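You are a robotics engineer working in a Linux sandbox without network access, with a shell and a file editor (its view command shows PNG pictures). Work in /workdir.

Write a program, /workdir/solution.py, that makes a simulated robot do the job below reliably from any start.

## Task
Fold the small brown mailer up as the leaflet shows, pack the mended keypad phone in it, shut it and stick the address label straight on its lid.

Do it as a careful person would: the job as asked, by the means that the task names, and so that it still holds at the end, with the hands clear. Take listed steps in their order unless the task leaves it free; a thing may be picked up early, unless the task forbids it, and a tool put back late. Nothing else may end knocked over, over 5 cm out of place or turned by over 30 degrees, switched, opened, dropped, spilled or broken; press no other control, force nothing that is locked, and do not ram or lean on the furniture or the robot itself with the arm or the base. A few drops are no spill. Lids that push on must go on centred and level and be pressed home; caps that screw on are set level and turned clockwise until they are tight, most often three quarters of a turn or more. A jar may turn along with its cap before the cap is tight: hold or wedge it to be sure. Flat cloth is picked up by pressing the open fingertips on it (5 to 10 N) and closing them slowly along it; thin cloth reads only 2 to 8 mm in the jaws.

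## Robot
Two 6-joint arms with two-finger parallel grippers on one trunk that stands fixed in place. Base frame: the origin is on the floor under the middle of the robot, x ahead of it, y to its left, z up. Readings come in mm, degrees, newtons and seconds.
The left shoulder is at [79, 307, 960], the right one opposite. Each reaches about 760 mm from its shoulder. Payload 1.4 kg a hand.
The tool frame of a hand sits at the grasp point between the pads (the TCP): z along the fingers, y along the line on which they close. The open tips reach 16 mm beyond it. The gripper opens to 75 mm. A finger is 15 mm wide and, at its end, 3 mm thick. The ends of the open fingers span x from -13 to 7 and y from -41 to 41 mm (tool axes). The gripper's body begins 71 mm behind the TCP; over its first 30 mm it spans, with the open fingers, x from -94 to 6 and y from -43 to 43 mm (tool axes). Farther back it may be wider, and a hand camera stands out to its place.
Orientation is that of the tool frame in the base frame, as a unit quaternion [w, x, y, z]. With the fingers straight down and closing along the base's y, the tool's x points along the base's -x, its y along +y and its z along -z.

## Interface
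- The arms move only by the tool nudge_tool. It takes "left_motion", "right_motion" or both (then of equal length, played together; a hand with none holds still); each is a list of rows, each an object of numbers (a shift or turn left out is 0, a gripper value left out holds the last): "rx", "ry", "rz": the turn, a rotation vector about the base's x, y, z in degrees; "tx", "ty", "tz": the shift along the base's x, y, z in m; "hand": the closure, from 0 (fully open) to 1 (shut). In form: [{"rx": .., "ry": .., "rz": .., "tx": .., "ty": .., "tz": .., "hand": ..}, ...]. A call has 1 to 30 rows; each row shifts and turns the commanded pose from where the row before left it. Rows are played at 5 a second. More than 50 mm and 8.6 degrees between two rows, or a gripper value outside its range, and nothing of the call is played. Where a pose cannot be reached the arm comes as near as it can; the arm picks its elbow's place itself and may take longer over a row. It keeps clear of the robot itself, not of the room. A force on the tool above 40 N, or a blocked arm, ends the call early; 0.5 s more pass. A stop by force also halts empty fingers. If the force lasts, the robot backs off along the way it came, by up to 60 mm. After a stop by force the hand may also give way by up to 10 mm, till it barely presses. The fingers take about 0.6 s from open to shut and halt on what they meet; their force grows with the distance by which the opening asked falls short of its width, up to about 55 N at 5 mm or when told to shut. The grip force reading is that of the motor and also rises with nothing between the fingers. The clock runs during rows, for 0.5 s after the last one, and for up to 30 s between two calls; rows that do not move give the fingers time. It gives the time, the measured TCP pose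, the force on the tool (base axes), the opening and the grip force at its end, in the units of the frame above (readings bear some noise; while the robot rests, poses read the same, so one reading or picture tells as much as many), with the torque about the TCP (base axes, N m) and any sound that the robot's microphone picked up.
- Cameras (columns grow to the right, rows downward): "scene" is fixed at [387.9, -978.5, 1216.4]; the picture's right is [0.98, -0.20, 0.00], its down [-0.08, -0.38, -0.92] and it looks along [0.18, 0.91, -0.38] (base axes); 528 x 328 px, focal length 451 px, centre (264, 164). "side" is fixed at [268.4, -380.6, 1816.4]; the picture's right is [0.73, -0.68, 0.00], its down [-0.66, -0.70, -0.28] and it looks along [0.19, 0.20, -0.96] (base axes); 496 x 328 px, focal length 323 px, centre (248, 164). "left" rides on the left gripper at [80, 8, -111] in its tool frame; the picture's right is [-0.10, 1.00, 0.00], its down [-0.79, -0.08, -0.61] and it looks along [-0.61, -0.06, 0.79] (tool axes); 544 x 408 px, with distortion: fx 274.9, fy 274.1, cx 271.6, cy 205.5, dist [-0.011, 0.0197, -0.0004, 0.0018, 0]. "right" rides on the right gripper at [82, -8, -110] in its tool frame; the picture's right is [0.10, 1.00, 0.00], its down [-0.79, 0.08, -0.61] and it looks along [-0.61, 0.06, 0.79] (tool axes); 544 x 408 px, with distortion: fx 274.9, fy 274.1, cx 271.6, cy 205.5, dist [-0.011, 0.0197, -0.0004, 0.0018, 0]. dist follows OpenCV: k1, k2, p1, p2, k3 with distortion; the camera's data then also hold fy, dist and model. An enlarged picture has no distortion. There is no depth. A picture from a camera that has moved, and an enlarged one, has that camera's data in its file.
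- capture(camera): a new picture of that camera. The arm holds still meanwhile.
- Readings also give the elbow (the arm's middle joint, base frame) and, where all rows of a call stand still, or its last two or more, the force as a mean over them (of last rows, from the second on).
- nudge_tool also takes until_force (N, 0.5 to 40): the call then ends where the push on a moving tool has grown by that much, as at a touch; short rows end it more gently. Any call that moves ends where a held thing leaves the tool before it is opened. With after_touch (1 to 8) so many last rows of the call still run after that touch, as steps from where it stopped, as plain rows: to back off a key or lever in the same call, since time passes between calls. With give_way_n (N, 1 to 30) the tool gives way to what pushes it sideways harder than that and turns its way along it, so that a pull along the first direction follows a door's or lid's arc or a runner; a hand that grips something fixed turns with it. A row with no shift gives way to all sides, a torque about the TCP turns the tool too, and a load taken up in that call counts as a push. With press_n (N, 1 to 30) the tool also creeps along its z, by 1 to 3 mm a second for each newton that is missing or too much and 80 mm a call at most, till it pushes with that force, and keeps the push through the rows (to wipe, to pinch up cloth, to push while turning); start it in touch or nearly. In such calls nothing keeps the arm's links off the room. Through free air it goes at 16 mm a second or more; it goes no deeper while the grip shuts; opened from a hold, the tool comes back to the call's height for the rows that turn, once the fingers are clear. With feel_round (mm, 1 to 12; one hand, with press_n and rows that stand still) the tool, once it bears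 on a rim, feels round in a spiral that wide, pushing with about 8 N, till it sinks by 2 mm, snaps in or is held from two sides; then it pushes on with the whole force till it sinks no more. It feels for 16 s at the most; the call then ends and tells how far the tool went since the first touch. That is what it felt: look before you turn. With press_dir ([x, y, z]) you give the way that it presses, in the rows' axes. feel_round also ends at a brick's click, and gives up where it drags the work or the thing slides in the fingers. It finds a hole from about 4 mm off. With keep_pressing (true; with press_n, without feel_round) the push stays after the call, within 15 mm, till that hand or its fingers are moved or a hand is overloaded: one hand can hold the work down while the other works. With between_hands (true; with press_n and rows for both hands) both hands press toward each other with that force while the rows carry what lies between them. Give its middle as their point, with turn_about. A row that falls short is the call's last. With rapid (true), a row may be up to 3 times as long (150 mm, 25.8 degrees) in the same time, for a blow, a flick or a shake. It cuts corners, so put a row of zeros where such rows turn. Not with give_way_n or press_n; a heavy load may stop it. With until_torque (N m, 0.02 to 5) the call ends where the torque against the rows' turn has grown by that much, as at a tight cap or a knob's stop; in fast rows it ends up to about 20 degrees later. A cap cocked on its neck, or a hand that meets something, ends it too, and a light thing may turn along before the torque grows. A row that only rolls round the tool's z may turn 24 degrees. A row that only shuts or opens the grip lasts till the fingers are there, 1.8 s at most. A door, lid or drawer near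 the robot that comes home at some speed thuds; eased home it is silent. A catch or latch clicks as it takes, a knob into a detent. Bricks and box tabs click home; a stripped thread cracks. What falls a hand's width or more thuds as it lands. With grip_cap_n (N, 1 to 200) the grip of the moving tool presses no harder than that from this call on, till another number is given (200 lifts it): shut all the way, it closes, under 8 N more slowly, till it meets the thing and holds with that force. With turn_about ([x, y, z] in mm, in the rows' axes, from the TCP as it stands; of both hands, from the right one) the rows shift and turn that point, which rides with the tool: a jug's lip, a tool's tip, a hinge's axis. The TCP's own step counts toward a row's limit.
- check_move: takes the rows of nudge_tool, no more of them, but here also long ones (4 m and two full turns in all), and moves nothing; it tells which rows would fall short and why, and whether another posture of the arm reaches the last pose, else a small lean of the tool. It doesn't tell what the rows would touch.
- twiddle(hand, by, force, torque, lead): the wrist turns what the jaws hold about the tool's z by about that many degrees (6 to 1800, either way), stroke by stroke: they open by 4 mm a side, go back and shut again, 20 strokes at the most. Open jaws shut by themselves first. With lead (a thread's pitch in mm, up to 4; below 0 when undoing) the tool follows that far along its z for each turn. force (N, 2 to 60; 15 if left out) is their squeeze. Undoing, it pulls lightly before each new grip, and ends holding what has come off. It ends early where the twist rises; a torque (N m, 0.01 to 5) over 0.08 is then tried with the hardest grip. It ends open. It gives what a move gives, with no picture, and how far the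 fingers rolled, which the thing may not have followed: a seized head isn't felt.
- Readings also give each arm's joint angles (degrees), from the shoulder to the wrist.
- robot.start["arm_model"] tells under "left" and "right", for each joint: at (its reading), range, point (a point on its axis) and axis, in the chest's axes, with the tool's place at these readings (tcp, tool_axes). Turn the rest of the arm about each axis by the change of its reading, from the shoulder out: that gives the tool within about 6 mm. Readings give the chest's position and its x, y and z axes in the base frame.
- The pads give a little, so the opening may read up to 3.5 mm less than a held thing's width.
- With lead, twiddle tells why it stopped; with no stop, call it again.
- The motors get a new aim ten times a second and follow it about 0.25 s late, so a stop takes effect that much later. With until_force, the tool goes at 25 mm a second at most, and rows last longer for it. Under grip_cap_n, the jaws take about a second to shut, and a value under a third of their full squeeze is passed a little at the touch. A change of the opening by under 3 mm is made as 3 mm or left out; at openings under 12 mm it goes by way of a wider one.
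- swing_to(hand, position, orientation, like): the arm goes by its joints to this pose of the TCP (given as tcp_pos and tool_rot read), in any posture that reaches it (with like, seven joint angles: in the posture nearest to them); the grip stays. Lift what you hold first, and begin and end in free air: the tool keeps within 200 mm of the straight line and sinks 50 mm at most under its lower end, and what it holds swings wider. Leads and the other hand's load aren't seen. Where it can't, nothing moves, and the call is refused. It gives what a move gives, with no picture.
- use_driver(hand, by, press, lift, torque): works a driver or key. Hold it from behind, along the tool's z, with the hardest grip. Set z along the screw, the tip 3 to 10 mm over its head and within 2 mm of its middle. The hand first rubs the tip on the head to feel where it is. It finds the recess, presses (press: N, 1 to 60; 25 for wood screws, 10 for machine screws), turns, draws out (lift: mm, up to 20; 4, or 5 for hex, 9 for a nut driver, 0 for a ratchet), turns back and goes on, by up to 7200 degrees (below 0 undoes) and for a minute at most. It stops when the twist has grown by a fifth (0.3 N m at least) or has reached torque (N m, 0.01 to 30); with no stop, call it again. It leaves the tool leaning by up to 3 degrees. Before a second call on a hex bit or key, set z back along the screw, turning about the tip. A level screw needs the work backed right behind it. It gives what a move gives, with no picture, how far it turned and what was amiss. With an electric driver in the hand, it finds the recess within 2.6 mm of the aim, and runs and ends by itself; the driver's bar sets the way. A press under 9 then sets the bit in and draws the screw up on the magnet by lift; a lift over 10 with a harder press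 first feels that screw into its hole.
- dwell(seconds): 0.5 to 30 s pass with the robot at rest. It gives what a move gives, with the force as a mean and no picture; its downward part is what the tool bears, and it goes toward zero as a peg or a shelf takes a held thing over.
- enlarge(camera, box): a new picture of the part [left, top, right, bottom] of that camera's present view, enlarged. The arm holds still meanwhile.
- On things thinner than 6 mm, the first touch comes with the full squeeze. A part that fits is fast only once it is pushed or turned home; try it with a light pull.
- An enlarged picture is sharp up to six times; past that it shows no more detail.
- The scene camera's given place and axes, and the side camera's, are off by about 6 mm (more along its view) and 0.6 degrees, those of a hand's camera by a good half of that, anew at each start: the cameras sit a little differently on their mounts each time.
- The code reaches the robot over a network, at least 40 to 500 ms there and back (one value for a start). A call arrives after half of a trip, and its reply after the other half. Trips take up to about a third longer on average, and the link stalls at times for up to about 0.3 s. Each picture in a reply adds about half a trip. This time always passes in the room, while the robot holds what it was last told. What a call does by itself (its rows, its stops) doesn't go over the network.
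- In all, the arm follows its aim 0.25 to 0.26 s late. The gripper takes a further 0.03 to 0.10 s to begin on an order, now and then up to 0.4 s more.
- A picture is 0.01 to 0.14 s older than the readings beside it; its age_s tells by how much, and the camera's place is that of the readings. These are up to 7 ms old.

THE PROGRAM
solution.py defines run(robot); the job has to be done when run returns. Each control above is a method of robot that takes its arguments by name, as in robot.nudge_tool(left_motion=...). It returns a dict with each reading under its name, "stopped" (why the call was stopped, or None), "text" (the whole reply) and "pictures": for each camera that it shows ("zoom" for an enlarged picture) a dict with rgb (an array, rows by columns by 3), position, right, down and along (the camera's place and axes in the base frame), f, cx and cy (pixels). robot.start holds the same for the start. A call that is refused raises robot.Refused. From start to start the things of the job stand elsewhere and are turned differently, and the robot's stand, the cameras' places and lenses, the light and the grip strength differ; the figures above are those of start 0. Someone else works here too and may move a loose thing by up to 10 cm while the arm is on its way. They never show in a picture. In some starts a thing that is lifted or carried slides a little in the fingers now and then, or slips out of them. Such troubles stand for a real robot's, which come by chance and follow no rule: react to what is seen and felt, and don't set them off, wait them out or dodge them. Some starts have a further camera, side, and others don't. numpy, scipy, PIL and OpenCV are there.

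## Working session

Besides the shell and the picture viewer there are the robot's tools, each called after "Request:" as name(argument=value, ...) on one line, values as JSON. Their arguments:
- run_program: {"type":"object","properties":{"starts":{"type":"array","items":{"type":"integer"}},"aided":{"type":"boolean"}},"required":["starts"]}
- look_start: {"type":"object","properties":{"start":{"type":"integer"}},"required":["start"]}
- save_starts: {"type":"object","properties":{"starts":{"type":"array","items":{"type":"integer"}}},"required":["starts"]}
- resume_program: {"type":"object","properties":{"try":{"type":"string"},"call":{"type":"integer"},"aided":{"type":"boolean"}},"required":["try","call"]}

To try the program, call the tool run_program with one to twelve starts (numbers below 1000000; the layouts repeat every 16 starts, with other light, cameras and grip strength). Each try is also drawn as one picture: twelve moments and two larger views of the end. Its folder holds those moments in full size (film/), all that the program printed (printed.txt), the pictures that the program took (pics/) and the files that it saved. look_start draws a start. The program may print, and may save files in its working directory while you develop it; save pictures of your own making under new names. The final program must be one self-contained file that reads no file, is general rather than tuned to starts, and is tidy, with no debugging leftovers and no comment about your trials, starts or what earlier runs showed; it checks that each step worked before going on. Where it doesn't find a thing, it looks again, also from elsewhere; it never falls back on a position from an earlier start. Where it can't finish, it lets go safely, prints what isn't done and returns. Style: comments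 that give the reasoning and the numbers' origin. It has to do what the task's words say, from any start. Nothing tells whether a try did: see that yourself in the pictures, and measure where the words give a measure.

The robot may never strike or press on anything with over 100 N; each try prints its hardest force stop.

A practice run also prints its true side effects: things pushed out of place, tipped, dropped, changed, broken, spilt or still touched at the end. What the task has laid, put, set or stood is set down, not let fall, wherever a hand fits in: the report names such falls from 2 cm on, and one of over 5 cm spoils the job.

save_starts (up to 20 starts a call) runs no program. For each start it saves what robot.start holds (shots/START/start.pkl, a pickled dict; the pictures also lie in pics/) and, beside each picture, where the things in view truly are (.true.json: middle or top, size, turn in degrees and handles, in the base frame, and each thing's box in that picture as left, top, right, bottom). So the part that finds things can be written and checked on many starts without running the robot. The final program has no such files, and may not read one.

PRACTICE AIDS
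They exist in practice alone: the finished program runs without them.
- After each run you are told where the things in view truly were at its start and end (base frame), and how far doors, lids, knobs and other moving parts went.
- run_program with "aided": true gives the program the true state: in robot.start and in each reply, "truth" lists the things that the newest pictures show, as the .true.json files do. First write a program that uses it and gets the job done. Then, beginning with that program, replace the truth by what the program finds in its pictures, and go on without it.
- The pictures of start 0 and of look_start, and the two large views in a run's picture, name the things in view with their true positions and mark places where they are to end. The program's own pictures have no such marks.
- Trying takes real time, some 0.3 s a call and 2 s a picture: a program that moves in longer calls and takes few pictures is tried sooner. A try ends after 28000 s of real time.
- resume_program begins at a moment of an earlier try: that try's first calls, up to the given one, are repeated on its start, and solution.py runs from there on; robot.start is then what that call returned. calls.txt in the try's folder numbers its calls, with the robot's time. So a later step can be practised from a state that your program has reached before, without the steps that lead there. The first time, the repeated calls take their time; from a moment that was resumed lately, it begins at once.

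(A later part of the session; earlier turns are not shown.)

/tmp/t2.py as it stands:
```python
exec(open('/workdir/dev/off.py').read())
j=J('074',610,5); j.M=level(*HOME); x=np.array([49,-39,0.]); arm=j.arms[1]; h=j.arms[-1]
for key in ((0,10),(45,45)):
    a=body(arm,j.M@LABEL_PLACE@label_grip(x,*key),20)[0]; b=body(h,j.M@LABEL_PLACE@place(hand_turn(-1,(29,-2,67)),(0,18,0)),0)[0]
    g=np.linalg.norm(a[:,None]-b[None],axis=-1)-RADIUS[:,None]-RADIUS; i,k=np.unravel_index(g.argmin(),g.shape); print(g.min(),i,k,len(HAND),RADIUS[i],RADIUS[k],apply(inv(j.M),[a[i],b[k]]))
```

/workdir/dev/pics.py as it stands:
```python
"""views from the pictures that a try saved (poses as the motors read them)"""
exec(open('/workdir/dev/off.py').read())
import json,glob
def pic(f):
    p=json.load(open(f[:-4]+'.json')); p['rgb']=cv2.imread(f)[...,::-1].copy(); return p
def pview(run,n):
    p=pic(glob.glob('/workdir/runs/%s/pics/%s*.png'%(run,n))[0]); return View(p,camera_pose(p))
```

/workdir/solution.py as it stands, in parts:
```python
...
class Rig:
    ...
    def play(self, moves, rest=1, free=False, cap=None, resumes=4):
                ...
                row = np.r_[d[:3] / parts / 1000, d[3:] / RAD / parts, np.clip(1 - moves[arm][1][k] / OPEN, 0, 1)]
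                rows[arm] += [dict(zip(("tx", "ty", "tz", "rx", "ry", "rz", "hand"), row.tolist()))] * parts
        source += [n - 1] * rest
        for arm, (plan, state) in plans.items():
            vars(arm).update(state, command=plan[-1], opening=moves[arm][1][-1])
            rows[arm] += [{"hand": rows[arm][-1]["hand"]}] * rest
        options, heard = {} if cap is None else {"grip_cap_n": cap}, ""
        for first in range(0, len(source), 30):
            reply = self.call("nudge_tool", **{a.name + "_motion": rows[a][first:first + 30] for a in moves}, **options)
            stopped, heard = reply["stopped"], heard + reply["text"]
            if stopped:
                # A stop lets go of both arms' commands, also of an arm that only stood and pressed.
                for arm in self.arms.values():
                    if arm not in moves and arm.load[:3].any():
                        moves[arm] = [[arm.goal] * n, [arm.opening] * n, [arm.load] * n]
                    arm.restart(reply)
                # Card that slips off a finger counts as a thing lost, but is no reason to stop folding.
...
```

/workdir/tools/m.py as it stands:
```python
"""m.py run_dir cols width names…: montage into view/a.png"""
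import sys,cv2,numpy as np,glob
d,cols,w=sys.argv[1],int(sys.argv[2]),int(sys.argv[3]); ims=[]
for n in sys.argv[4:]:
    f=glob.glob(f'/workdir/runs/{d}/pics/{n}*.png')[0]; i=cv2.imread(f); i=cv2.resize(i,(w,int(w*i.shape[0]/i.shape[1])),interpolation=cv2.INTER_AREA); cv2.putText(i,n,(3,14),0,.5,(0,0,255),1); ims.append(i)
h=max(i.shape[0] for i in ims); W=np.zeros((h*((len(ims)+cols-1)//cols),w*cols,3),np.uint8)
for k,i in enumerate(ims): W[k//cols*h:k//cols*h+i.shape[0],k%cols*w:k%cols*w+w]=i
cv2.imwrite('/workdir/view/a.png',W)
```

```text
truly, at the start (base frame, mm): small brown mailer middle [478.0, 52.0, 741.0], turned -86.0 degrees; mended keypad phone middle [536.0, 269.0, 748.0], turned -13.0 degrees; small brown mailer inside top [482.0, 52.0, 743.0], turned -86.0 degrees; address label middle [614.0, -246.0, 815.0], turned -69.0 degrees; small brown mailer left inner wall middle [468.0, 223.0, 741.0], turned to 0.0 degrees (shut 90.0, open 0.0); small brown mailer left wall top middle [470.0, 197.0, 741.0], turned to 0.0 degrees (shut 90.0, open 0.0); small brown mailer left front ear middle [395.0, 160.0, 741.0], turned to -0.0 degrees (shut 90.0, open 0.0); small brown mailer right inner wall middle [489.0, -119.0, 741.0], turned to 0.0 degrees (shut 90.0, open 0.0); small brown mailer left outer wall middle [471.0, 169.0, 741.0], turned to -0.0 degrees (shut 90.0, open 0.0)
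truly, at the end (base frame, mm): small brown mailer middle [418.0, 5.0, 741.0], turned -90.0 degrees; mended keypad phone middle [414.0, 3.0, 751.0], turned -91.0 degrees; small brown mailer inside top [422.0, 5.0, 743.0], turned -90.0 degrees; address label middle [420.0, -14.0, 789.0], turned -91.0 degrees; small brown mailer left wall top middle [418.0, 95.0, 790.0], turned to 77.3 degrees (shut 90.0, open 0.0); small brown mailer left front ear middle [387.0, 95.0, 765.0], turned to 89.5 degrees (shut 90.0, open 0.0); small brown mailer right wall top middle [417.0, -85.0, 790.0], turned to 82.4 degrees (shut 90.0, open 0.0); small brown mailer left outer wall middle [418.0, 99.0, 766.0], turned to 89.6 degrees (shut 90.0, open 0.0); small brown mailer right front ear middle [386.0, -85.0, 765.0], turned to 89.5 degrees (shut 90.0, open 0.0); small brown mailer left inner wall middle [418.0, 92.0, 767.0], turned to 101.6 degrees (shut 90.0, open 0.0); small brown mailer left lid wing middle [417.0, 88.0, 770.0], turned to 88.7 degrees (shut 90.0, open 0.0); small brown mailer right outer wall middle [417.0, -88.0, 766.0], turned to 89.5 degrees (shut 90.0, open 0.0); small brown mailer right inner wall middle [417.0, -81.0, 767.0], turned to 96.7 degrees (shut 90.0, open 0.0); small brown mailer left back ear middle [448.0, 95.0, 764.0], turned to 89.5 degrees (shut 90.0, open 0.0); small brown mailer right lid wing middle [417.0, -77.0, 770.0], turned to 88.7 degrees (shut 90.0, open 0.0); small brown mailer right back ear middle [447.0, -85.0, 764.0], turned to 89.5 degrees (shut 90.0, open 0.0)
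truly, parts that move: small brown mailer left inner wall turns from 90 (shut) to 0 (open) degrees: 0 at the start, -0.1 to 131.6 on the way, 101.6 at the end; small brown mailer left wall top turns from 90 (shut) to 0 (open) degrees: 0 at the start, -0.1 to 79.3 on the way, 77.3 at the end; small brown mailer left front ear turns from 90 (shut) to 0 (open) degrees: -0 at the start, -12.7 to 150.5 on the way, 89.5 at the end; small brown mailer right inner wall turns from 90 (shut) to 0 (open) degrees: 0 at the start, -0.1 to 110.3 on the way, 96.7 at the end; small brown mailer left outer wall turns from 90 (shut) to 0 (open) degrees: -0 at the start, -0.1 to 90.7 on the way, 89.6 at the end; small brown mailer right front ear turns from 90 (shut) to 0 (open) degrees: -0 at the start, -12.7 to 142.5 on the way, 89.5 at the end; small brown mailer front wall turns from 90 (shut) to 0 (open) degrees: 0 at the start, 0 to 140.6 on the way, 89.1 at the end; small brown mailer right wall top turns from 90 (shut) to 0 (open) degrees: 0 at the start, -0.7 to 96.9 on the way, 82.4 at the end
Done.

start 6407: the program ran to its end; ended at 1519 s after 669 calls; force stops 0; side effects: none; picture: runs/093_start6407/film.png
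truly, at the start (base frame, mm): small brown mailer middle [355.0, 56.0, 741.0], turned 58.0 degrees; mended keypad phone middle [546.0, 286.0, 748.0], turned -52.0 degrees; small brown mailer inside top [351.0, 58.0, 743.0], turned 58.0 degrees; address label middle [309.0, -271.0, 815.0], turned -115.0 degrees; small brown mailer left wall top middle [277.0, -67.0, 741.0], turned to 0.0 degrees (shut 90.0, open 0.0); small brown mailer left inner wall middle [263.0, -89.0, 741.0], turned to 0.0 degrees (shut 90.0, open 0.0); small brown mailer left outer wall middle [292.0, -44.0, 741.0], turned to 0.0 degrees (shut 90.0, open 0.0); small brown mailer left back ear middle [229.0, 1.0, 741.0], turned to 0.0 degrees (shut 90.0, open 0.0); small brown mailer left front ear middle [359.0, -81.0, 741.0], turned to -0.0 degrees (shut 90.0, open 0.0); small brown mailer left lid wing middle [170.0, 55.0, 741.0], turned to 0.0 degrees (shut 90.0, open 0.0); small brown mailer back wall middle [289.0, 97.0, 741.0], turned to -0.0 degrees (shut 90.0, open 0.0); small brown mailer front wall middle [420.0, 14.0, 741.0], turned to 0.0 degrees (shut 90.0, open 0.0); label feeder middle [344.0, -288.0, 777.0], turned -115.0 degrees; small brown mailer lid middle [224.0, 138.0, 741.0], turned to -0.0 degrees (shut 90.0, open 0.0); small brown mailer tuck flap middle [163.0, 177.0, 741.0], turned to 0.0 degrees (shut 90.0, open 0.0); small brown mailer right outer wall middle [417.0, 155.0, 741.0], turned to -0.0 degrees (shut 90.0, open 0.0)
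truly, at the end (base frame, mm): small brown mailer middle [405.0, 17.0, 741.0], turned -86.0 degrees; mended keypad phone middle [402.0, 13.0, 751.0], turned -86.0 degrees; small brown mailer inside top [409.0, 17.0, 743.0], turned -86.0 degrees; address label middle [408.0, -4.0, 789.0], turned -85.0 degrees; label feeder middle [344.0, -288.0, 777.0], turned -115.0 degrees; small brown mailer left wall top middle [398.0, 107.0, 790.0], turned to 78.0 degrees (shut 90.0, open 0.0); small brown mailer left front ear middle [367.0, 104.0, 765.0], turned to 89.5 degrees (shut 90.0, open 0.0); small brown mailer left outer wall middle [397.0, 110.0, 766.0], turned to 89.5 degrees (shut 90.0, open 0.0); small brown mailer right wall top middle [412.0, -73.0, 790.0], turned to 82.6 degrees (shut 90.0, open 0.0); small brown mailer left inner wall middle [398.0, 103.0, 767.0], turned to 101.0 degrees (shut 90.0, open 0.0); small brown mailer left lid wing middle [398.0, 99.0, 770.0], turned to 88.7 degrees (shut 90.0, open 0.0); small brown mailer right front ear middle [381.0, -76.0, 765.0], turned to 89.5 degrees (shut 90.0, open 0.0); small brown mailer left back ear middle [428.0, 109.0, 764.0], turned to 89.5 degrees (shut 90.0, open 0.0); small brown mailer right outer wall middle [412.0, -76.0, 766.0], turned to 89.5 degrees (shut 90.0, open 0.0); small brown mailer right inner wall middle [411.0, -69.0, 767.0], turned to 96.5 degrees (shut 90.0, open 0.0); small brown mailer right lid wing middle [411.0, -65.0, 770.0], turned to 88.7 degrees (shut 90.0, open 0.0)
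truly, parts that move: small brown mailer left wall top turns from 90 (shut) to 0 (open) degrees: 0 at the start, 0 to 79.9 on the way, 78 at the end; small brown mailer left inner wall turns from 90 (shut) to 0 (open) degrees: 0 at the start, -0.1 to 127.3 on the way, 101 at the end; small brown mailer left outer wall turns from 90 (shut) to 0 (open) degrees: 0 at the start, -0.1 to 90.6 on the way, 89.5 at the end; small brown mailer left back ear turns from 90 (shut) to 0 (open) degrees: 0 at the start, 0 to 141.1 on the way, 89.5 at the end; small brown mailer left front ear turns from 90 (shut) to 0 (open) degrees: -0 at the start, -18 to 152.6 on the way, 89.5 at the end; small brown mailer left lid wing turns from 90 (shut) to 0 (open) degrees: 0 at the start, -4.8 to 146.9 on the way, 88.7 at the end; small brown mailer back wall turns from 90 (shut) to 0 (open) degrees: -0 at the start, -0 to 126.1 on the way, 91.4 at the end; small brown mailer front wall turns from 90 (shut) to 0 (open) degrees: 0 at the start, -0.1 to 142.5 on the way, 89.1 at the end
Done.

start 6408: the program ran to its end; ended at 1485 s after 683 calls; force stops 0; side effects: none; picture: runs/093_start6408/film.png
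truly, at the start (base frame, mm): small brown mailer middle [485.0, 104.0, 741.0], turned -99.0 degrees; mended keypad phone middle [435.0, 325.0, 748.0], turned -157.0 degrees; small brown mailer inside top [489.0, 103.0, 743.0], turned -99.0 degrees; address label middle [470.0, -283.0, 815.0], turned -109.0 degrees; small brown mailer left front ear middle [427.0, 228.0, 741.0], turned to -0.0 degrees (shut 90.0, open 0.0); label feeder middle [506.0, -295.0, 777.0], turned -109.0 degrees; small brown mailer front wall middle [408.0, 116.0, 741.0], turned to 0.0 degrees (shut 90.0, open 0.0); small brown mailer left outer wall middle [503.0, 220.0, 741.0], turned to 0.0 degrees (shut 90.0, open 0.0); small brown mailer left wall top middle [507.0, 247.0, 741.0], turned to 0.0 degrees (shut 90.0, open 0.0); small brown mailer left inner wall middle [511.0, 274.0, 741.0], turned to 0.0 degrees (shut 90.0, open 0.0); small brown mailer right front ear middle [392.0, 4.0, 741.0], turned to -0.0 degrees (shut 90.0, open 0.0); small brown mailer left back ear middle [578.0, 204.0, 741.0], turned to 0.0 degrees (shut 90.0, open 0.0); small brown mailer back wall middle [562.0, 92.0, 741.0], turned to -0.0 degrees (shut 90.0, open 0.0); small brown mailer right outer wall middle [467.0, -12.0, 741.0], turned to 0.0 degrees (shut 90.0, open 0.0); small brown mailer right wall top middle [463.0, -39.0, 741.0], turned to 0.0 degrees (shut 90.0, open 0.0); small brown mailer right inner wall middle [459.0, -66.0, 741.0], turned to 0.0 degrees (shut 90.0, open 0.0)
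truly, at the end (base frame, mm): small brown mailer middle [424.0, 7.0, 741.0], turned -88.0 degrees; mended keypad phone middle [423.0, 7.0, 751.0], turned 92.0 degrees; small brown mailer inside top [428.0, 7.0, 743.0], turned -88.0 degrees; address label middle [427.0, -13.0, 789.0], turned -88.0 degrees; label feeder middle [506.0, -295.0, 777.0], turned -109.0 degrees; small brown mailer left wall top middle [421.0, 97.0, 790.0], turned to 77.8 degrees (shut 90.0, open 0.0); small brown mailer left front ear middle [390.0, 96.0, 765.0], turned to 89.5 degrees (shut 90.0, open 0.0); small brown mailer left outer wall middle [420.0, 100.0, 766.0], turned to 89.6 degrees (shut 90.0, open 0.0); small brown mailer right wall top middle [427.0, -83.0, 790.0], turned to 80.3 degrees (shut 90.0, open 0.0); small brown mailer left inner wall middle [421.0, 93.0, 767.0], turned to 101.1 degrees (shut 90.0, open 0.0); small brown mailer left lid wing middle [421.0, 89.0, 770.0], turned to 88.7 degrees (shut 90.0, open 0.0); small brown mailer right front ear middle [396.0, -84.0, 765.0], turned to 89.5 degrees (shut 90.0, open 0.0); small brown mailer right outer wall middle [427.0, -87.0, 766.0], turned to 89.5 degrees (shut 90.0, open 0.0); small brown mailer left back ear middle [451.0, 98.0, 764.0], turned to 89.5 degrees (shut 90.0, open 0.0); small brown mailer right inner wall middle [427.0, -80.0, 767.0], turned to 98.7 degrees (shut 90.0, open 0.0); small brown mailer right lid wing middle [426.0, -76.0, 770.0], turned to 88.7 degrees (shut 90.0, open 0.0)
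truly, parts that move: small brown mailer left front ear turns from 90 (shut) to 0 (open) degrees: -0 at the start, -8.4 to 152.8 on the way, 89.5 at the end; small brown mailer front wall turns from 90 (shut) to 0 (open) degrees: 0 at the start, 0 to 138.6 on the way, 89.1 at the end; small brown mailer left outer wall turns from 90 (shut) to 0 (open) degrees: 0 at the start, -0.1 to 90.7 on the way, 89.6 at the end; small brown mailer left wall top turns from 90 (shut) to 0 (open) degrees: 0 at the start, 0 to 79.5 on the way, 77.8 at the end; small brown mailer left inner wall turns from 90 (shut) to 0 (open) degrees: 0 at the start, 0 to 124.9 on the way, 101.1 at the end; small brown mailer right front ear turns from 90 (shut) to 0 (open) degrees: -0 at the start, -8.4 to 148.6 on the way, 89.5 at the end; small brown mailer left back ear turns from 90 (shut) to 0 (open) degrees: 0 at the start, 0 to 144.7 on the way, 89.5 at the end; small brown mailer back wall turns from 90 (shut) to 0 (open) degrees: -0 at the start, -0 to 130 on the way, 91.4 at the end
Looking again: the phone is not in the hand
Looking again: the phone is not where it was
Done.

start 6409: the program ran to its end; ended at 1810 s after 727 calls; force stops 0; side effects: none; picture: runs/093_start6409/film.png
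truly, at the start (base frame, mm): small brown mailer middle [444.0, 127.0, 741.0], turned -108.0 degrees; mended keypad phone middle [413.0, 360.0, 748.0], turned -151.0 degrees; small brown mailer inside top [447.0, 126.0, 743.0], turned -108.0 degrees; address label middle [382.0, -178.0, 815.0], turned -95.0 degrees; small brown mailer right front ear middle [335.0, 44.0, 741.0], turned to -0.0 degrees (shut 90.0, open 0.0); small brown mailer right inner wall middle [390.0, -36.0, 741.0], turned to 0.0 degrees (shut 90.0, open 0.0); small brown mailer right wall top middle [398.0, -10.0, 741.0], turned to 0.0 degrees (shut 90.0, open 0.0); small brown mailer right outer wall middle [407.0, 16.0, 741.0], turned to 0.0 degrees (shut 90.0, open 0.0); label feeder middle [420.0, -181.0, 777.0], turned -95.0 degrees; small brown mailer left front ear middle [406.0, 259.0, 741.0], turned to -0.0 degrees (shut 90.0, open 0.0); small brown mailer front wall middle [370.0, 152.0, 741.0], turned to 0.0 degrees (shut 90.0, open 0.0); small brown mailer right back ear middle [481.0, -4.0, 741.0], turned to 0.0 degrees (shut 90.0, open 0.0); small brown mailer left outer wall middle [480.0, 239.0, 741.0], turned to 0.0 degrees (shut 90.0, open 0.0); small brown mailer left wall top middle [489.0, 265.0, 741.0], turned to 0.0 degrees (shut 90.0, open 0.0); small brown mailer left inner wall middle [497.0, 290.0, 741.0], turned to 0.0 degrees (shut 90.0, open 0.0); small brown mailer back wall middle [518.0, 103.0, 741.0], turned to -0.0 degrees (shut 90.0, open 0.0)
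truly, at the end (base frame, mm): small brown mailer middle [421.0, 13.0, 741.0], turned -87.0 degrees; mended keypad phone middle [417.0, 15.0, 751.0], turned 93.0 degrees; small brown mailer inside top [425.0, 13.0, 743.0], turned -87.0 degrees; address label middle [425.0, -7.0, 789.0], turned -87.0 degrees; label feeder middle [420.0, -181.0, 777.0], turned -95.0 degrees; small brown mailer left wall top middle [417.0, 103.0, 790.0], turned to 79.0 degrees (shut 90.0, open 0.0); small brown mailer left front ear middle [386.0, 101.0, 765.0], turned to 89.5 degrees (shut 90.0, open 0.0); small brown mailer left outer wall middle [416.0, 106.0, 766.0], turned to 89.5 degrees (shut 90.0, open 0.0); small brown mailer right wall top middle [426.0, -77.0, 790.0], turned to 83.9 degrees (shut 90.0, open 0.0); small brown mailer left inner wall middle [417.0, 99.0, 767.0], turned to 100.0 degrees (shut 90.0, open 0.0); small brown mailer left lid wing middle [417.0, 95.0, 770.0], turned to 88.7 degrees (shut 90.0, open 0.0); small brown mailer right front ear middle [395.0, -79.0, 765.0], turned to 89.4 degrees (shut 90.0, open 0.0); small brown mailer left back ear middle [447.0, 105.0, 764.0], turned to 89.5 degrees (shut 90.0, open 0.0); small brown mailer right outer wall middle [427.0, -80.0, 766.0], turned to 89.4 degrees (shut 90.0, open 0.0); small brown mailer right inner wall middle [426.0, -73.0, 767.0], turned to 95.2 degrees (shut 90.0, open 0.0); small brown mailer right lid wing middle [426.0, -69.0, 770.0], turned to 88.7 degrees (shut 90.0, open 0.0)
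truly, parts that move: small brown mailer right front ear turns from 90 (shut) to 0 (open) degrees: -0 at the start, -3.5 to 152.6 on the way, 89.4 at the end; small brown mailer right inner wall turns from 90 (shut) to 0 (open) degrees: 0 at the start, 0 to 109.8 on the way, 95.2 at the end; small brown mailer right wall top turns from 90 (shut) to 0 (open) degrees: 0 at the start, -0.1 to 97.1 on the way, 83.9 at the end; small brown mailer right outer wall turns from 90 (shut) to 0 (open) degrees: 0 at the start, -0.1 to 90.8 on the way, 89.4 at the end; small brown mailer left front ear turns from 90 (shut) to 0 (open) degrees: -0 at the start, -3.5 to 154.2 on the way, 89.5 at the end; small brown mailer front wall turns from 90 (shut) to 0 (open) degrees: 0 at the start, 0 to 136.2 on the way, 89.1 at the end; small brown mailer right back ear turns from 90 (shut) to 0 (open) degrees: 0 at the start, -0.1 to 135 on the way, 89.5 at the end; small brown mailer left outer wall turns from 90 (shut) to 0 (open) degrees: 0 at the start, -0.1 to 90.7 on the way, 89.5 at the end
Done.

start 6411: the program ran to its end; ended at 1399 s after 587 calls; force stops 1, the hardest at 40 N; side effects: none; picture: runs/093_start6411/film.png
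truly, at the start (base frame, mm): small brown mailer middle [429.0, 67.0, 741.0], turned -172.0 degrees; mended keypad phone middle [463.0, 317.0, 748.0], turned 137.0 degrees; small brown mailer inside top [430.0, 63.0, 743.0], turned -172.0 degrees; address label middle [558.0, -243.0, 815.0], turned -70.0 degrees; small brown mailer front wall middle [419.0, 144.0, 741.0], turned to 0.0 degrees (shut 90.0, open 0.0); small brown mailer right front ear middle [306.0, 127.0, 741.0], turned to -0.0 degrees (shut 90.0, open 0.0); small brown mailer left front ear middle [531.0, 158.0, 741.0], turned to -0.0 degrees (shut 90.0, open 0.0); small brown mailer right outer wall middle [313.0, 51.0, 741.0], turned to -0.0 degrees (shut 90.0, open 0.0); small brown mailer right wall top middle [286.0, 47.0, 741.0], turned to -0.0 degrees (shut 90.0, open 0.0); small brown mailer right inner wall middle [259.0, 43.0, 741.0], turned to -0.0 degrees (shut 90.0, open 0.0); small brown mailer left outer wall middle [545.0, 82.0, 741.0], turned to -0.0 degrees (shut 90.0, open 0.0); small brown mailer back wall middle [440.0, -11.0, 741.0], turned to -0.0 degrees (shut 90.0, open 0.0); small brown mailer left wall top middle [573.0, 86.0, 741.0], turned to 0.0 degrees (shut 90.0, open 0.0); small brown mailer right back ear middle [327.0, -25.0, 741.0], turned to 0.0 degrees (shut 90.0, open 0.0); small brown mailer left inner wall middle [599.0, 90.0, 741.0], turned to 0.0 degrees (shut 90.0, open 0.0); small brown mailer left back ear middle [552.0, 6.0, 741.0], turned to 0.0 degrees (shut 90.0, open 0.0)
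truly, at the end (base frame, mm): small brown mailer middle [406.0, 11.0, 741.0], turned -87.0 degrees; mended keypad phone middle [405.0, 20.0, 751.0], turned 94.0 degrees; small brown mailer inside top [410.0, 11.0, 743.0], turned -87.0 degrees; address label middle [409.0, -9.0, 789.0], turned -87.0 degrees; small brown mailer left wall top middle [402.0, 101.0, 790.0], turned to 77.1 degrees (shut 90.0, open 0.0); small brown mailer right wall top middle [411.0, -79.0, 790.0], turned to 85.1 degrees (shut 90.0, open 0.0); small brown mailer left front ear middle [371.0, 99.0, 765.0], turned to 89.5 degrees (shut 90.0, open 0.0); small brown mailer left outer wall middle [402.0, 104.0, 766.0], turned to 89.6 degrees (shut 90.0, open 0.0); small brown mailer right front ear middle [380.0, -81.0, 765.0], turned to 89.4 degrees (shut 90.0, open 0.0); small brown mailer left inner wall middle [402.0, 97.0, 767.0], turned to 101.8 degrees (shut 90.0, open 0.0); small brown mailer right outer wall middle [411.0, -83.0, 766.0], turned to 89.4 degrees (shut 90.0, open 0.0); small brown mailer left lid wing middle [402.0, 93.0, 770.0], turned to 88.7 degrees (shut 90.0, open 0.0); small brown mailer right inner wall middle [410.0, -76.0, 767.0], turned to 94.1 degrees (shut 90.0, open 0.0); small brown mailer right lid wing middle [410.0, -72.0, 770.0], turned to 88.6 degrees (shut 90.0, open 0.0); small brown mailer left back ear middle [432.0, 102.0, 764.0], turned to 89.5 degrees (shut 90.0, open 0.0); small brown mailer right back ear middle [441.0, -78.0, 764.0], turned to 89.5 degrees (shut 90.0, open 0.0)
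truly, parts that move: small brown mailer front wall turns from 90 (shut) to 0 (open) degrees: 0 at the start, 0 to 138.4 on the way, 89.2 at the end; small brown mailer right front ear turns from 90 (shut) to 0 (open) degrees: -0 at the start, -8.1 to 145.7 on the way, 89.4 at the end; small brown mailer left front ear turns from 90 (shut) to 0 (open) degrees: -0 at the start, -8.1 to 151.8 on the way, 89.5 at the end; small brown mailer right outer wall turns from 90 (shut) to 0 (open) degrees: -0 at the start, -0.1 to 90.7 on the way, 89.4 at the end; small brown mailer right wall top turns from 90 (shut) to 0 (open) degrees: -0 at the start, -0.5 to 98.9 on the way, 85.1 at the end; small brown mailer right inner wall turns from 90 (shut) to 0 (open) degrees: -0 at the start, -0 to 102.3 on the way, 94.1 at the end; small brown mailer left outer wall turns from 90 (shut) to 0 (open) degrees: -0 at the start, -0.1 to 90.6 on the way, 89.6 at the end; small brown mailer back wall turns from 90 (shut) to 0 (open) degrees: -0 at the start, -0 to 129.6 on the way, 91.3 at the end
Done.

start 6413: the program ran to its end; ended at 1494 s after 624 calls; force stops 1, the hardest at 40 N; side effects: none; picture: runs/093_start6413/film.png
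truly, at the start (base frame, mm): small brown mailer middle [326.0, -14.0, 741.0], turned -102.0 degrees; mended keypad phone middle [455.0, 284.0, 748.0], turned 11.0 degrees; small brown mailer inside top [329.0, -15.0, 743.0], turned -102.0 degrees; address label middle [474.0, -252.0, 815.0], turned -106.0 degrees; label feeder middle [510.0, -262.0, 777.0], turned -106.0 degrees; small brown mailer right inner wall middle [290.0, -182.0, 741.0], turned to 0.0 degrees (shut 90.0, open 0.0); small brown mailer left inner wall middle [361.0, 154.0, 741.0], turned to 0.0 degrees (shut 90.0, open 0.0); small brown mailer right wall top middle [296.0, -156.0, 741.0], turned to 0.0 degrees (shut 90.0, open 0.0); small brown mailer left wall top middle [355.0, 128.0, 741.0], turned to 0.0 degrees (shut 90.0, open 0.0); small brown mailer left front ear middle [274.0, 113.0, 741.0], turned to -0.0 degrees (shut 90.0, open 0.0); small brown mailer right back ear middle [377.0, -141.0, 741.0], turned to 0.0 degrees (shut 90.0, open 0.0); small brown mailer left outer wall middle [350.0, 101.0, 741.0], turned to -0.0 degrees (shut 90.0, open 0.0); small brown mailer right outer wall middle [301.0, -129.0, 741.0], turned to 0.0 degrees (shut 90.0, open 0.0)
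truly, at the end (base frame, mm): small brown mailer middle [419.0, 64.0, 741.0], turned -82.0 degrees; mended keypad phone middle [416.0, 68.0, 751.0], turned -82.0 degrees; small brown mailer inside top [423.0, 65.0, 743.0], turned -82.0 degrees; address label middle [421.0, 48.0, 789.0], turned -82.0 degrees; label feeder middle [510.0, -262.0, 777.0], turned -106.0 degrees; small brown mailer left wall top middle [406.0, 154.0, 790.0], turned to 79.8 degrees (shut 90.0, open 0.0); small brown mailer left front ear middle [375.0, 149.0, 765.0], turned to 89.5 degrees (shut 90.0, open 0.0); small brown mailer left outer wall middle [405.0, 157.0, 766.0], turned to 89.5 degrees (shut 90.0, open 0.0); small brown mailer left inner wall middle [406.0, 150.0, 767.0], turned to 99.2 degrees (shut 90.0, open 0.0); small brown mailer left lid wing middle [407.0, 146.0, 770.0], turned to 88.7 degrees (shut 90.0, open 0.0); small brown mailer left back ear middle [436.0, 158.0, 764.0], turned to 89.5 degrees (shut 90.0, open 0.0); small brown mailer right wall top middle [432.0, -25.0, 790.0], turned to 82.9 degrees (shut 90.0, open 0.0); small brown mailer right front ear middle [401.0, -29.0, 765.0], turned to 89.5 degrees (shut 90.0, open 0.0); small brown mailer right outer wall middle [432.0, -28.0, 766.0], turned to 89.4 degrees (shut 90.0, open 0.0); small brown mailer right inner wall middle [431.0, -21.0, 767.0], turned to 96.2 degrees (shut 90.0, open 0.0); small brown mailer right lid wing middle [430.0, -17.0, 770.0], turned to 88.7 degrees (shut 90.0, open 0.0)
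truly, parts that move: small brown mailer right inner wall turns from 90 (shut) to 0 (open) degrees: 0 at the start, -0.2 to 108.7 on the way, 96.2 at the end; small brown mailer left inner wall turns from 90 (shut) to 0 (open) degrees: 0 at the start, 0 to 116.3 on the way, 99.2 at the end; small brown mailer right wall top turns from 90 (shut) to 0 (open) degrees: 0 at the start, -1.4 to 84.3 on the way, 82.9 at the end; small brown mailer left wall top turns from 90 (shut) to 0 (open) degrees: 0 at the start, 0 to 81.8 on the way, 79.8 at the end; small brown mailer left front ear turns from 90 (shut) to 0 (open) degrees: -0 at the start, -7.7 to 155 on the way, 89.5 at the end; small brown mailer right back ear turns from 90 (shut) to 0 (open) degrees: 0 at the start, 0 to 143.1 on the way, 89.5 at the end; small brown mailer left outer wall turns from 90 (shut) to 0 (open) degrees: -0 at the start, -0.1 to 90.8 on the way, 89.5 at the end; small brown mailer right outer wall turns from 90 (shut) to 0 (open) degrees: 0 at the start, -0.1 to 90.6 on the way, 89.4 at the end
Looking again: stopped in row 11 (right hand): the force on the tool passed its limit at 40 N
Done.

start 6415: the program ran to its end; ended at 1192 s after 482 calls; force stops 0; side effects: none; picture: runs/093_start6415/film.png
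truly, at the start (base frame, mm): small brown mailer middle [423.0, 125.0, 741.0], turned -49.0 degrees; mended keypad phone middle [395.0, 320.0, 748.0], turned 30.0 degrees; small brown mailer inside top [426.0, 127.0, 743.0], turned -49.0 degrees; address label middle [458.0, -235.0, 815.0], turned -91.0 degrees; small brown mailer left inner wall middle [309.0, 253.0, 741.0], turned to 0.0 degrees (shut 90.0, open 0.0); small brown mailer left wall top middle [327.0, 233.0, 741.0], turned to 0.0 degrees (shut 90.0, open 0.0); small brown mailer left outer wall middle [345.0, 213.0, 741.0], turned to -0.0 degrees (shut 90.0, open 0.0); small brown mailer left front ear middle [290.0, 159.0, 741.0], turned to -0.0 degrees (shut 90.0, open 0.0); small brown mailer left back ear middle [405.0, 260.0, 741.0], turned to 0.0 degrees (shut 90.0, open 0.0); label feeder middle [496.0, -236.0, 777.0], turned -91.0 degrees; small brown mailer left lid wing middle [474.0, 302.0, 741.0], turned to 0.0 degrees (shut 90.0, open 0.0); small brown mailer front wall middle [364.0, 73.0, 741.0], turned to 0.0 degrees (shut 90.0, open 0.0); small brown mailer back wall middle [481.0, 176.0, 741.0], turned to -0.0 degrees (shut 90.0, open 0.0); small brown mailer lid middle [538.0, 227.0, 741.0], turned to -0.0 degrees (shut 90.0, open 0.0); small brown mailer right outer wall middle [500.0, 37.0, 741.0], turned to -0.0 degrees (shut 90.0, open 0.0); small brown mailer tuck flap middle [593.0, 275.0, 741.0], turned to 0.0 degrees (shut 90.0, open 0.0)
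truly, at the end (base frame, mm): small brown mailer middle [256.0, -180.0, 788.0], turned -88.0 degrees; mended keypad phone middle [387.0, 21.0, 748.0], turned -98.0 degrees; small brown mailer inside top [259.0, -179.0, 785.0], turned -88.0 degrees; address label middle [458.0, -235.0, 815.0], turned -91.0 degrees; small brown mailer front wall middle [250.0, -180.0, 846.0], turned to 89.4 degrees (shut 90.0, open 0.0); small brown mailer left front ear middle [258.0, -89.0, 826.0], turned to 89.5 degrees (shut 90.0, open 0.0); small brown mailer left wall top middle [295.0, -88.0, 812.0], turned to 80.1 degrees (shut 90.0, open 0.0); small brown mailer right front ear middle [263.0, -270.0, 826.0], turned to 89.5 degrees (shut 90.0, open 0.0); small brown mailer right wall top middle [300.0, -269.0, 812.0], turned to 84.2 degrees (shut 90.0, open 0.0); small brown mailer left inner wall middle [276.0, -93.0, 800.0], turned to 98.9 degrees (shut 90.0, open 0.0); small brown mailer left outer wall middle [274.0, -85.0, 800.0], turned to 89.5 degrees (shut 90.0, open 0.0); small brown mailer right inner wall middle [280.0, -265.0, 800.0], turned to 94.9 degrees (shut 90.0, open 0.0); small brown mailer right outer wall middle [280.0, -272.0, 800.0], turned to 89.4 degrees (shut 90.0, open 0.0); small brown mailer left lid wing middle [368.0, -77.0, 792.0], turned to -1.0 degrees (shut 90.0, open 0.0); small brown mailer tuck flap middle [432.0, -175.0, 828.0], turned to -0.0 degrees (shut 90.0, open 0.0); small brown mailer lid middle [369.0, -176.0, 792.0], turned to 0.3 degrees (shut 90.0, open 0.0)
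truly, parts that move: small brown mailer left inner wall turns from 90 (shut) to 0 (open) degrees: 0 at the start, 0 to 126.4 on the way, 98.9 at the end; small brown mailer left wall top turns from 90 (shut) to 0 (open) degrees: 0 at the start, -0.1 to 82.2 on the way, 80.1 at the end; small brown mailer left outer wall turns from 90 (shut) to 0 (open) degrees: -0 at the start, -0.1 to 90.7 on the way, 89.5 at the end; small brown mailer left front ear turns from 90 (shut) to 0 (open) degrees: -0 at the start, -12.2 to 144.5 on the way, 89.5 at the end; small brown mailer left back ear turns from 90 (shut) to 0 (open) degrees: 0 at the start, 0 to 146.6 on the way, 89.5 at the end; small brown mailer left lid wing turns from 90 (shut) to 0 (open) degrees: 0 at the start, -12.3 to 1.4 on the way, -1 at the end; small brown mailer front wall turns from 90 (shut) to 0 (open) degrees: 0 at the start, 0 to 140.4 on the way, 89.4 at the end; small brown mailer back wall turns from 90 (shut) to 0 (open) degrees: -0 at the start, -0 to 126.5 on the way, 90.5 at the end
Giving up: the mailer cannot be made out
Not done: the phone is not packed, the lid is not shut, the label is not on the lid
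```

View /workdir/runs/093_start6415/film.png

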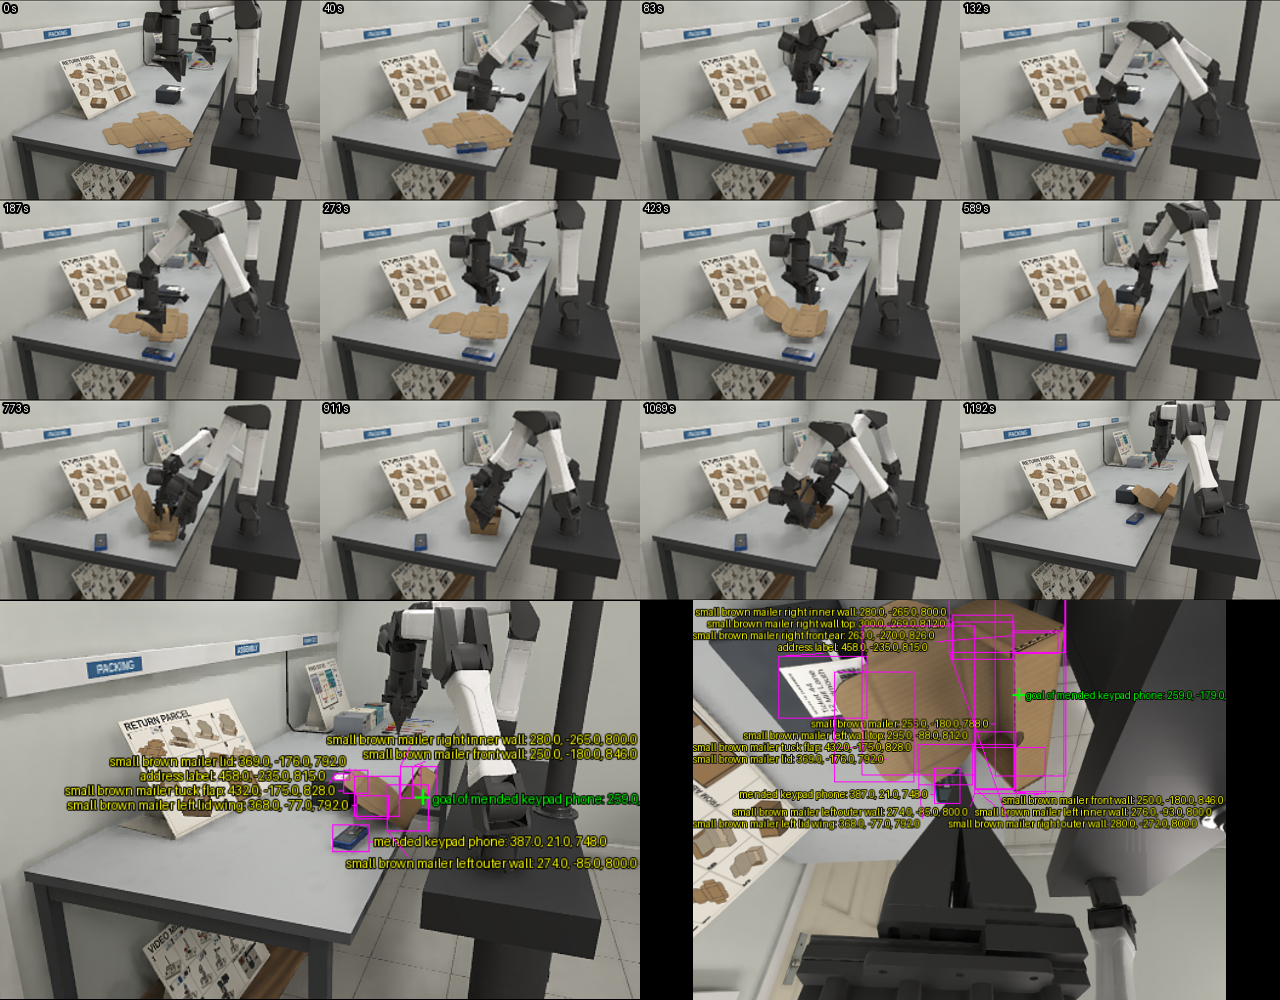

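```bash
cd /workdir; cp solution.py /tmp/final_v5.py; tail -45 runs/093_start6415/calls.txt | sed 's/ s / /; s/nudge_tool/n/' | tr '\n' ';'; echo; ls runs/093_start6415/pics | grep png | tail -16 | tr '\n' ' '; echo; echo; tail -75 runs/093_start6402/calls.txt | sed 's/ s / /; s/nudge_tool/n/' | tr '\n' ';'; cat /tmp/w/t2.py | head -40; cat tools/go.sh tools/dry.sh
```

```text
438 1083.2 n;439 1085.1 n;440 1086.6 n;441 1088.5 n;442 1090.5 n;443 1091.6 n;444 1093.3 n;445 1095.4 n;446 1101.1 n;447 1102.1 swing_to;448 1103.2 swing_to;449 1103.6 capture;450 1104.2 capture;451 1109.8 n;452 1117.8 n;453 1119.3 n;454 1119.6 capture;455 1122.2 n;456 1124.5 n;457 1126.3 n;458 1133.6 n;459 1136.1 n;460 1139.0 n;461 1140.6 n;462 1142.2 n;463 1144.3 n;464 1144.6 capture;465 1148.7 n;466 1149.1 capture;467 1149.6 capture;468 1157.9 n;469 1158.3 capture;470 1158.8 capture;471 1167.7 n;472 1168.1 capture;473 1168.6 capture;474 1171.1 n;475 1171.4 capture;476 1172.0 capture;477 1183.1 n;478 1183.4 capture;479 1184.0 capture;480 1190.8 n;481 1191.2 capture;482 1191.7 capture;
504_left.png 505_right.png 509_left.png 520_left.png 522_left.png 523_right.png 525_left.png 526_right.png 528_left.png 529_right.png 531_left.png 532_right.png 534_left.png 535_right.png 538_left.png 539_right.png 

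563 1336.1 n;564 1336.4 capture;565 1336.9 capture;566 1339.7 n;567 1340.0 capture;568 1340.5 capture;569 1342.8 n;570 1357.0 n;571 1357.3 capture;572 1357.8 capture;573 1363.9 n;574 1364.2 capture;575 1364.7 capture;576 1367.1 n;577 1367.4 capture;578 1367.8 capture;579 1370.1 n;580 1370.4 capture;581 1370.9 capture;582 1373.4 n;583 1373.7 capture;584 1374.2 capture;585 1377.6 n;586 1377.9 capture;587 1378.4 capture;588 1381.2 n;589 1381.5 capture;590 1382.0 capture;591 1384.3 n;592 1398.8 n;593 1399.1 capture;594 1399.6 capture;595 1405.8 n;596 1406.2 capture;597 1406.7 capture;598 1409.0 n;599 1409.3 capture;600 1409.8 capture;601 1412.1 n;602 1412.4 capture;603 1412.9 capture;604 1415.3 n;605 1415.6 capture;606 1416.1 capture;607 1419.6 n;608 1420.0 capture;609 1420.4 capture;610 1423.3 n;611 1423.6 capture;612 1424.1 capture;613 1426.4 n;614 1439.1 n;615 1441.3 n;616 1444.4 n;617 1444.7 capture;618 1445.2 capture;619 1451.5 n;620 1451.7 capture;621 1452.2 capture;622 1454.8 n;623 1455.2 capture;624 1455.7 capture;625 1458.0 n;626 1458.2 capture;627 1458.7 capture;628 1461.2 n;629 1461.5 capture;630 1461.9 capture;631 1465.4 n;632 1465.7 capture;633 1466.2 capture;634 1468.9 n;635 1469.2 capture;636 1469.7 capture;637 1472.0 n;exec(open('/workdir/dev/pics.py').read())
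j=J('089',509,3209)
def cview(n):
    p=pic(glob.glob('/workdir/runs/088_start3209/pics/%d_*.png'%n)[0]); name='left' if glob.glob('/workdir/runs/088_start3209/pics/%d_left.png'%n) else 'right'
    arm=[a for a in j.arms.values() if a.name==name][0]
    T=camera_pose(p)@inv(arm.nominal_mount); arm.q=arm.chain.inverse(T,arm.q,False)[0]; arm.command_q=arm.q+arm.offset
    return View(p,arm.pose()@arm.mount)
def show(r): return '%s q%.2f '%(xy_yaw(r.M).round(),r.share)+' '.join('%s=%.0f'%(k,r.angles[k]) for k in('Rout','Rtop','Rin','Rfear','Rbear','Rwing','lid'))
A=dict(j.angles); M=level(415,135,-76)
for n in ():
    V=[cview(n),cview(n+1)]
    if n==584: M0=level(400,190,-58)
    else: M0=M
    for e in ({'Rout':42,'Rtop':0,'Rin':23},SPRUNG[1]):
        r=read_mailer(V,M0,{**A,**e},50,24); print(n,show(r),end='  ||  ')
    print()
print()
j2=J('089',405,3209); A2=dict(j2.angles)
for n,AA in ((404,A2),(428,A2),(487,A),(496,A),(507,A),(516,A),(537,A),(548,A),(558,A)):
    V=[cview(n),cview(n+1)]
    r=read_mailer(V,level(410,110,-78),{**AA,'Rout':0,'Rtop':0,'Rin':20},140,72); print(n,show(r),'Lout %.0f back %.0f'%(r.angles['Lout'],r.angles['back']))
#!/bin/bash
# go.sh 'setup code' [ck tuple] [first]
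cd /workdir; printf 'def run(robot):\n    %s\n    dev_run(Job,robot,%s,%s)\n' "${1:-pass}" "${2:-None}" "${3:-None}" > /tmp/extra.py; python3 tools/build.py /tmp/extra.py
#!/bin/bash
for S in "$@"; do ( mkdir -p /workdir/runs/dry_start$S; cd /workdir/runs/dry_start$S; python3 /workdir/dev/fake.py $S 2>&1 | tail -4 ) & [ $(jobs -r | wc -l) -ge 2 ] && wait -n; done; wait
for S in "$@"; do echo "S$S: $(grep -c '>>' /workdir/runs/dry_start$S/log.txt) steps, last $(grep '>>' /workdir/runs/dry_start$S/log.txt | tail -1)"; python3 /workdir/tools/log.py dry $S | grep 'station\|FAIL\|route' | sed 's/@0 //; s/plan [a-zA-Z_ ]*-[0-9]*;//g' | cut -c1-150 | head -${N:-8}; done
```

```bash
cd /workdir && python3 tools/m.py 093_start6415 3 500 504_left 505_right 509_left 520_left 522_left 523_right; grep -n "    def travel" -A95 solution.py | cut -c1-175
```

```text
773:    def travel(self, arm, goal, opening=None, **options):
774-        path, openings, spare = self.route(arm, goal, arm.opening if opening is None else opening,
775-                                           self.standing(self.arms[-arm.side]))
776-        if spare < -25:
777-            raise Failed(f"no way for the {arm.name} hand")
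778-        self.go(arm, path, openings, **{"free": True, **options})
779-
780:    def travel_both(self, goals, opening, **options):
781-        """goals: side -> pose. The hands go at the same time if they stay apart, else one after the other."""
782-        routes = {self.arms[side]: self.route(self.arms[side], T, opening, ()) for side, T in goals.items()}
783-        n = max(len(path) for path, _, _ in routes.values())
784-        a, b = (body(arm, np.array(padded(path, n)), padded(widths, n))[0] for arm, (path, widths, _) in routes.items())
785-        if apart(a, b) > 0 and min(spare for _, _, spare in routes.values()) > -25:
786-            self.together({arm: (path, widths, None) for arm, (path, widths, _) in routes.items()}, free=True, **options)
787-            return
788-        blocked = {s: self.route(self.arms[s], T, opening, self.standing(self.arms[-s]))[2] for s, T in goals.items()}
789-        for side in sorted(goals, key=blocked.get, reverse=True):
790-            self.travel(self.arms[side], goals[side], opening, **options)
791-
792-
793-# ---------------------------------------------------------------------------------------------------- pictures
794-def warmth(rgb):
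795-    """The log of red over blue, which shade does not change: 0 on the bench, 0.46 on card, far below 0 on the phone."""
796-    return np.log((rgb[..., 0] + 6) / (rgb[..., 2] + 6))
797-
798-
799-def white_point(rgb):
800-    """A camera's colour cast. The grey bench is the coolest of the large bright things in a picture."""
801-    smooth = cv2.GaussianBlur(np.float32(rgb), (0, 0), 2)
802-    bright = smooth[smooth.mean(2) >= min(90, np.percentile(smooth.mean(2), 80))]
803-    grey = bright[np.abs(warmth(bright) - np.percentile(warmth(bright), 12)) < 0.02].mean(0)
804-    return grey / grey.mean()
805-
806-
807-class View:
808-    """A picture and the true pose of its camera."""
809-
810-    def __init__(self, picture, T):
811-        self.T, self.white = T, white_point(picture["rgb"])
812-        self.rgb = np.float32(picture["rgb"] / self.white)
813-        # A colour that is burnt out was truly brighter. Left as it is, it would tint the label.
814-        self.rgb = np.where(picture["rgb"] > 240, self.rgb.max(2, keepdims=True), self.rgb)
815-        self.focal = np.array([picture["f"], picture.get("fy", picture["f"])])
816-        self.centre = np.array([picture["cx"], picture["cy"]])
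817-        self.distortion = picture.get("dist", np.zeros(5))
818-        self.size = np.array(self.rgb.shape[1::-1])
819-        smooth = cv2.GaussianBlur(self.rgb, (0, 0), 0.7)
820-        self.warmth, self.light = warmth(smooth), smooth.mean(2)
821-        # The robot hides things: with its black arms, and with its trunk, which overhangs the bench up to TRUNK.
822-        columns, rows = (np.stack(np.meshgrid(*map(np.arange, self.size)), -1) - self.centre).T.swapaxes(1, 2)
823-        rays = vector(columns / self.focal[0], rows / self.focal[1], 1) @ T[:3, :3].T
824-        behind = rays[..., 0] * (T[2, 3] - TABLE) < np.minimum(rays[..., 2], 0) * (T[0, 3] - TRUNK - 8)
825-        black = np.uint8((smooth.max(2) < 62) & (np.abs(self.warmth) < 0.2) | behind)
826-        self.hidden = np.float32(cv2.dilate(cv2.morphologyEx(black, cv2.MORPH_OPEN, np.ones((5, 5))), np.ones((7, 7))))
827-        # +1 where the picture shows card, -1 where it shows something else, 0 where the robot or the phone hides it.
828-        self.card = np.clip((self.warmth - 0.26) / 0.12, -1, 1) * (1 - self.hidden) * (self.warmth > -0.2)
829-        self.marks = np.dstack([np.clip(self.warmth, 0, 0.5), np.log(self.light + 10)])
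830-
831-    def project(self, points, T=None):
832-        """Pixels of points, with OpenCV's lens model. Points behind the camera land outside the picture."""
833-        p = apply(inv(self.T if T is None else T), points)
834-        xy = np.where(p[..., 2:] > 20, p[..., :2] / np.maximum(p[..., 2:], 20), 5.0)
835-        k1, k2, p1, p2, k3 = self.distortion
836-        r2 = np.minimum((xy ** 2).sum(-1, keepdims=True), 3)
837-        tangential = np.array([p2, p1])
838-        xy = xy * (1 + r2 * (k1 + r2 * (k2 + r2 * k3)) + 2 * (xy @ tangential)[..., None]) + r2 * tangential
839-        return xy * self.focal + self.centre
840-
841-    def inside(self, pixels, border=3):
842-        return ((pixels > border) & (pixels < self.size - border)).all(-1)
843-
844-    @staticmethod
845-    def sample(image, pixels):
846-        """Values of an image between its pixels, whose middles lie at half numbers."""
847-        flat = np.float32(pixels.reshape(-1, 2) - 0.5)
848-        grid = np.resize(flat, (len(flat) // 1000 + 1, 1000, 2))  # remap takes no very long rows
849-        values = cv2.remap(np.float32(image), grid, None, cv2.INTER_LINEAR, borderMode=cv2.BORDER_REPLICATE)
850-        return values.reshape(-1, *image.shape[2:])[:len(flat)].reshape(pixels.shape[:-1] + image.shape[2:])
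851-
852-    def seen_from_above(self, image, grid):
853-        pixels = self.project(grid)
854-        return self.sample(image, pixels) * self.inside(pixels)
855-
856-    def edges(self, image, points, along, reach, T=None, past_dark=False):
857-        """Looks for the strongest fall of an image across an outline, within `reach` pixels to either side.
858-
859-        Gives the pixels found, the outward normals there, and the height of the fall (0 where it cannot be seen).
860-        """
861-        pixels = self.project(points, T)
862-        normal = unit(self.project(points + along, T) - pixels)[:, ::-1] * (-1, 1)
863-        steps = np.arange(-reach - 1, reach + 1.01, 0.25)
864-        probes = pixels[:, None] + steps[:, None] * normal[:, None]
865-        profile, hidden = self.sample(image, probes), self.hidden * (not past_dark)
866-        fall, steps = (profile[:, :-8] - profile[:, 8:]) * (self.sample(hidden, probes)[:, 4:-4] < 0.5), steps[4:-4]
867-        height = fall.max(1, keepdims=True)
868-        weight = np.maximum(fall - 0.6 * height, 0) * (np.abs(steps - steps[fall.argmax(1), None]) < 2.5)
869-        found = pixels + normal * ((weight @ steps) / (weight.sum(1) + 1e-9))[:, None]
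870-        return found, normal, height[:, 0] * self.inside(pixels, 4) * (self.sample(hidden, found) < 0.1)
871-
872-
873-def ground_grid(centre, half, z, pitch):
874-    """Points on a level, indexed [y, x] like an image."""
875-    xs, ys = (centre[k] + np.arange(-half[k], half[k] + 1, pitch) for k in (0, 1))
```

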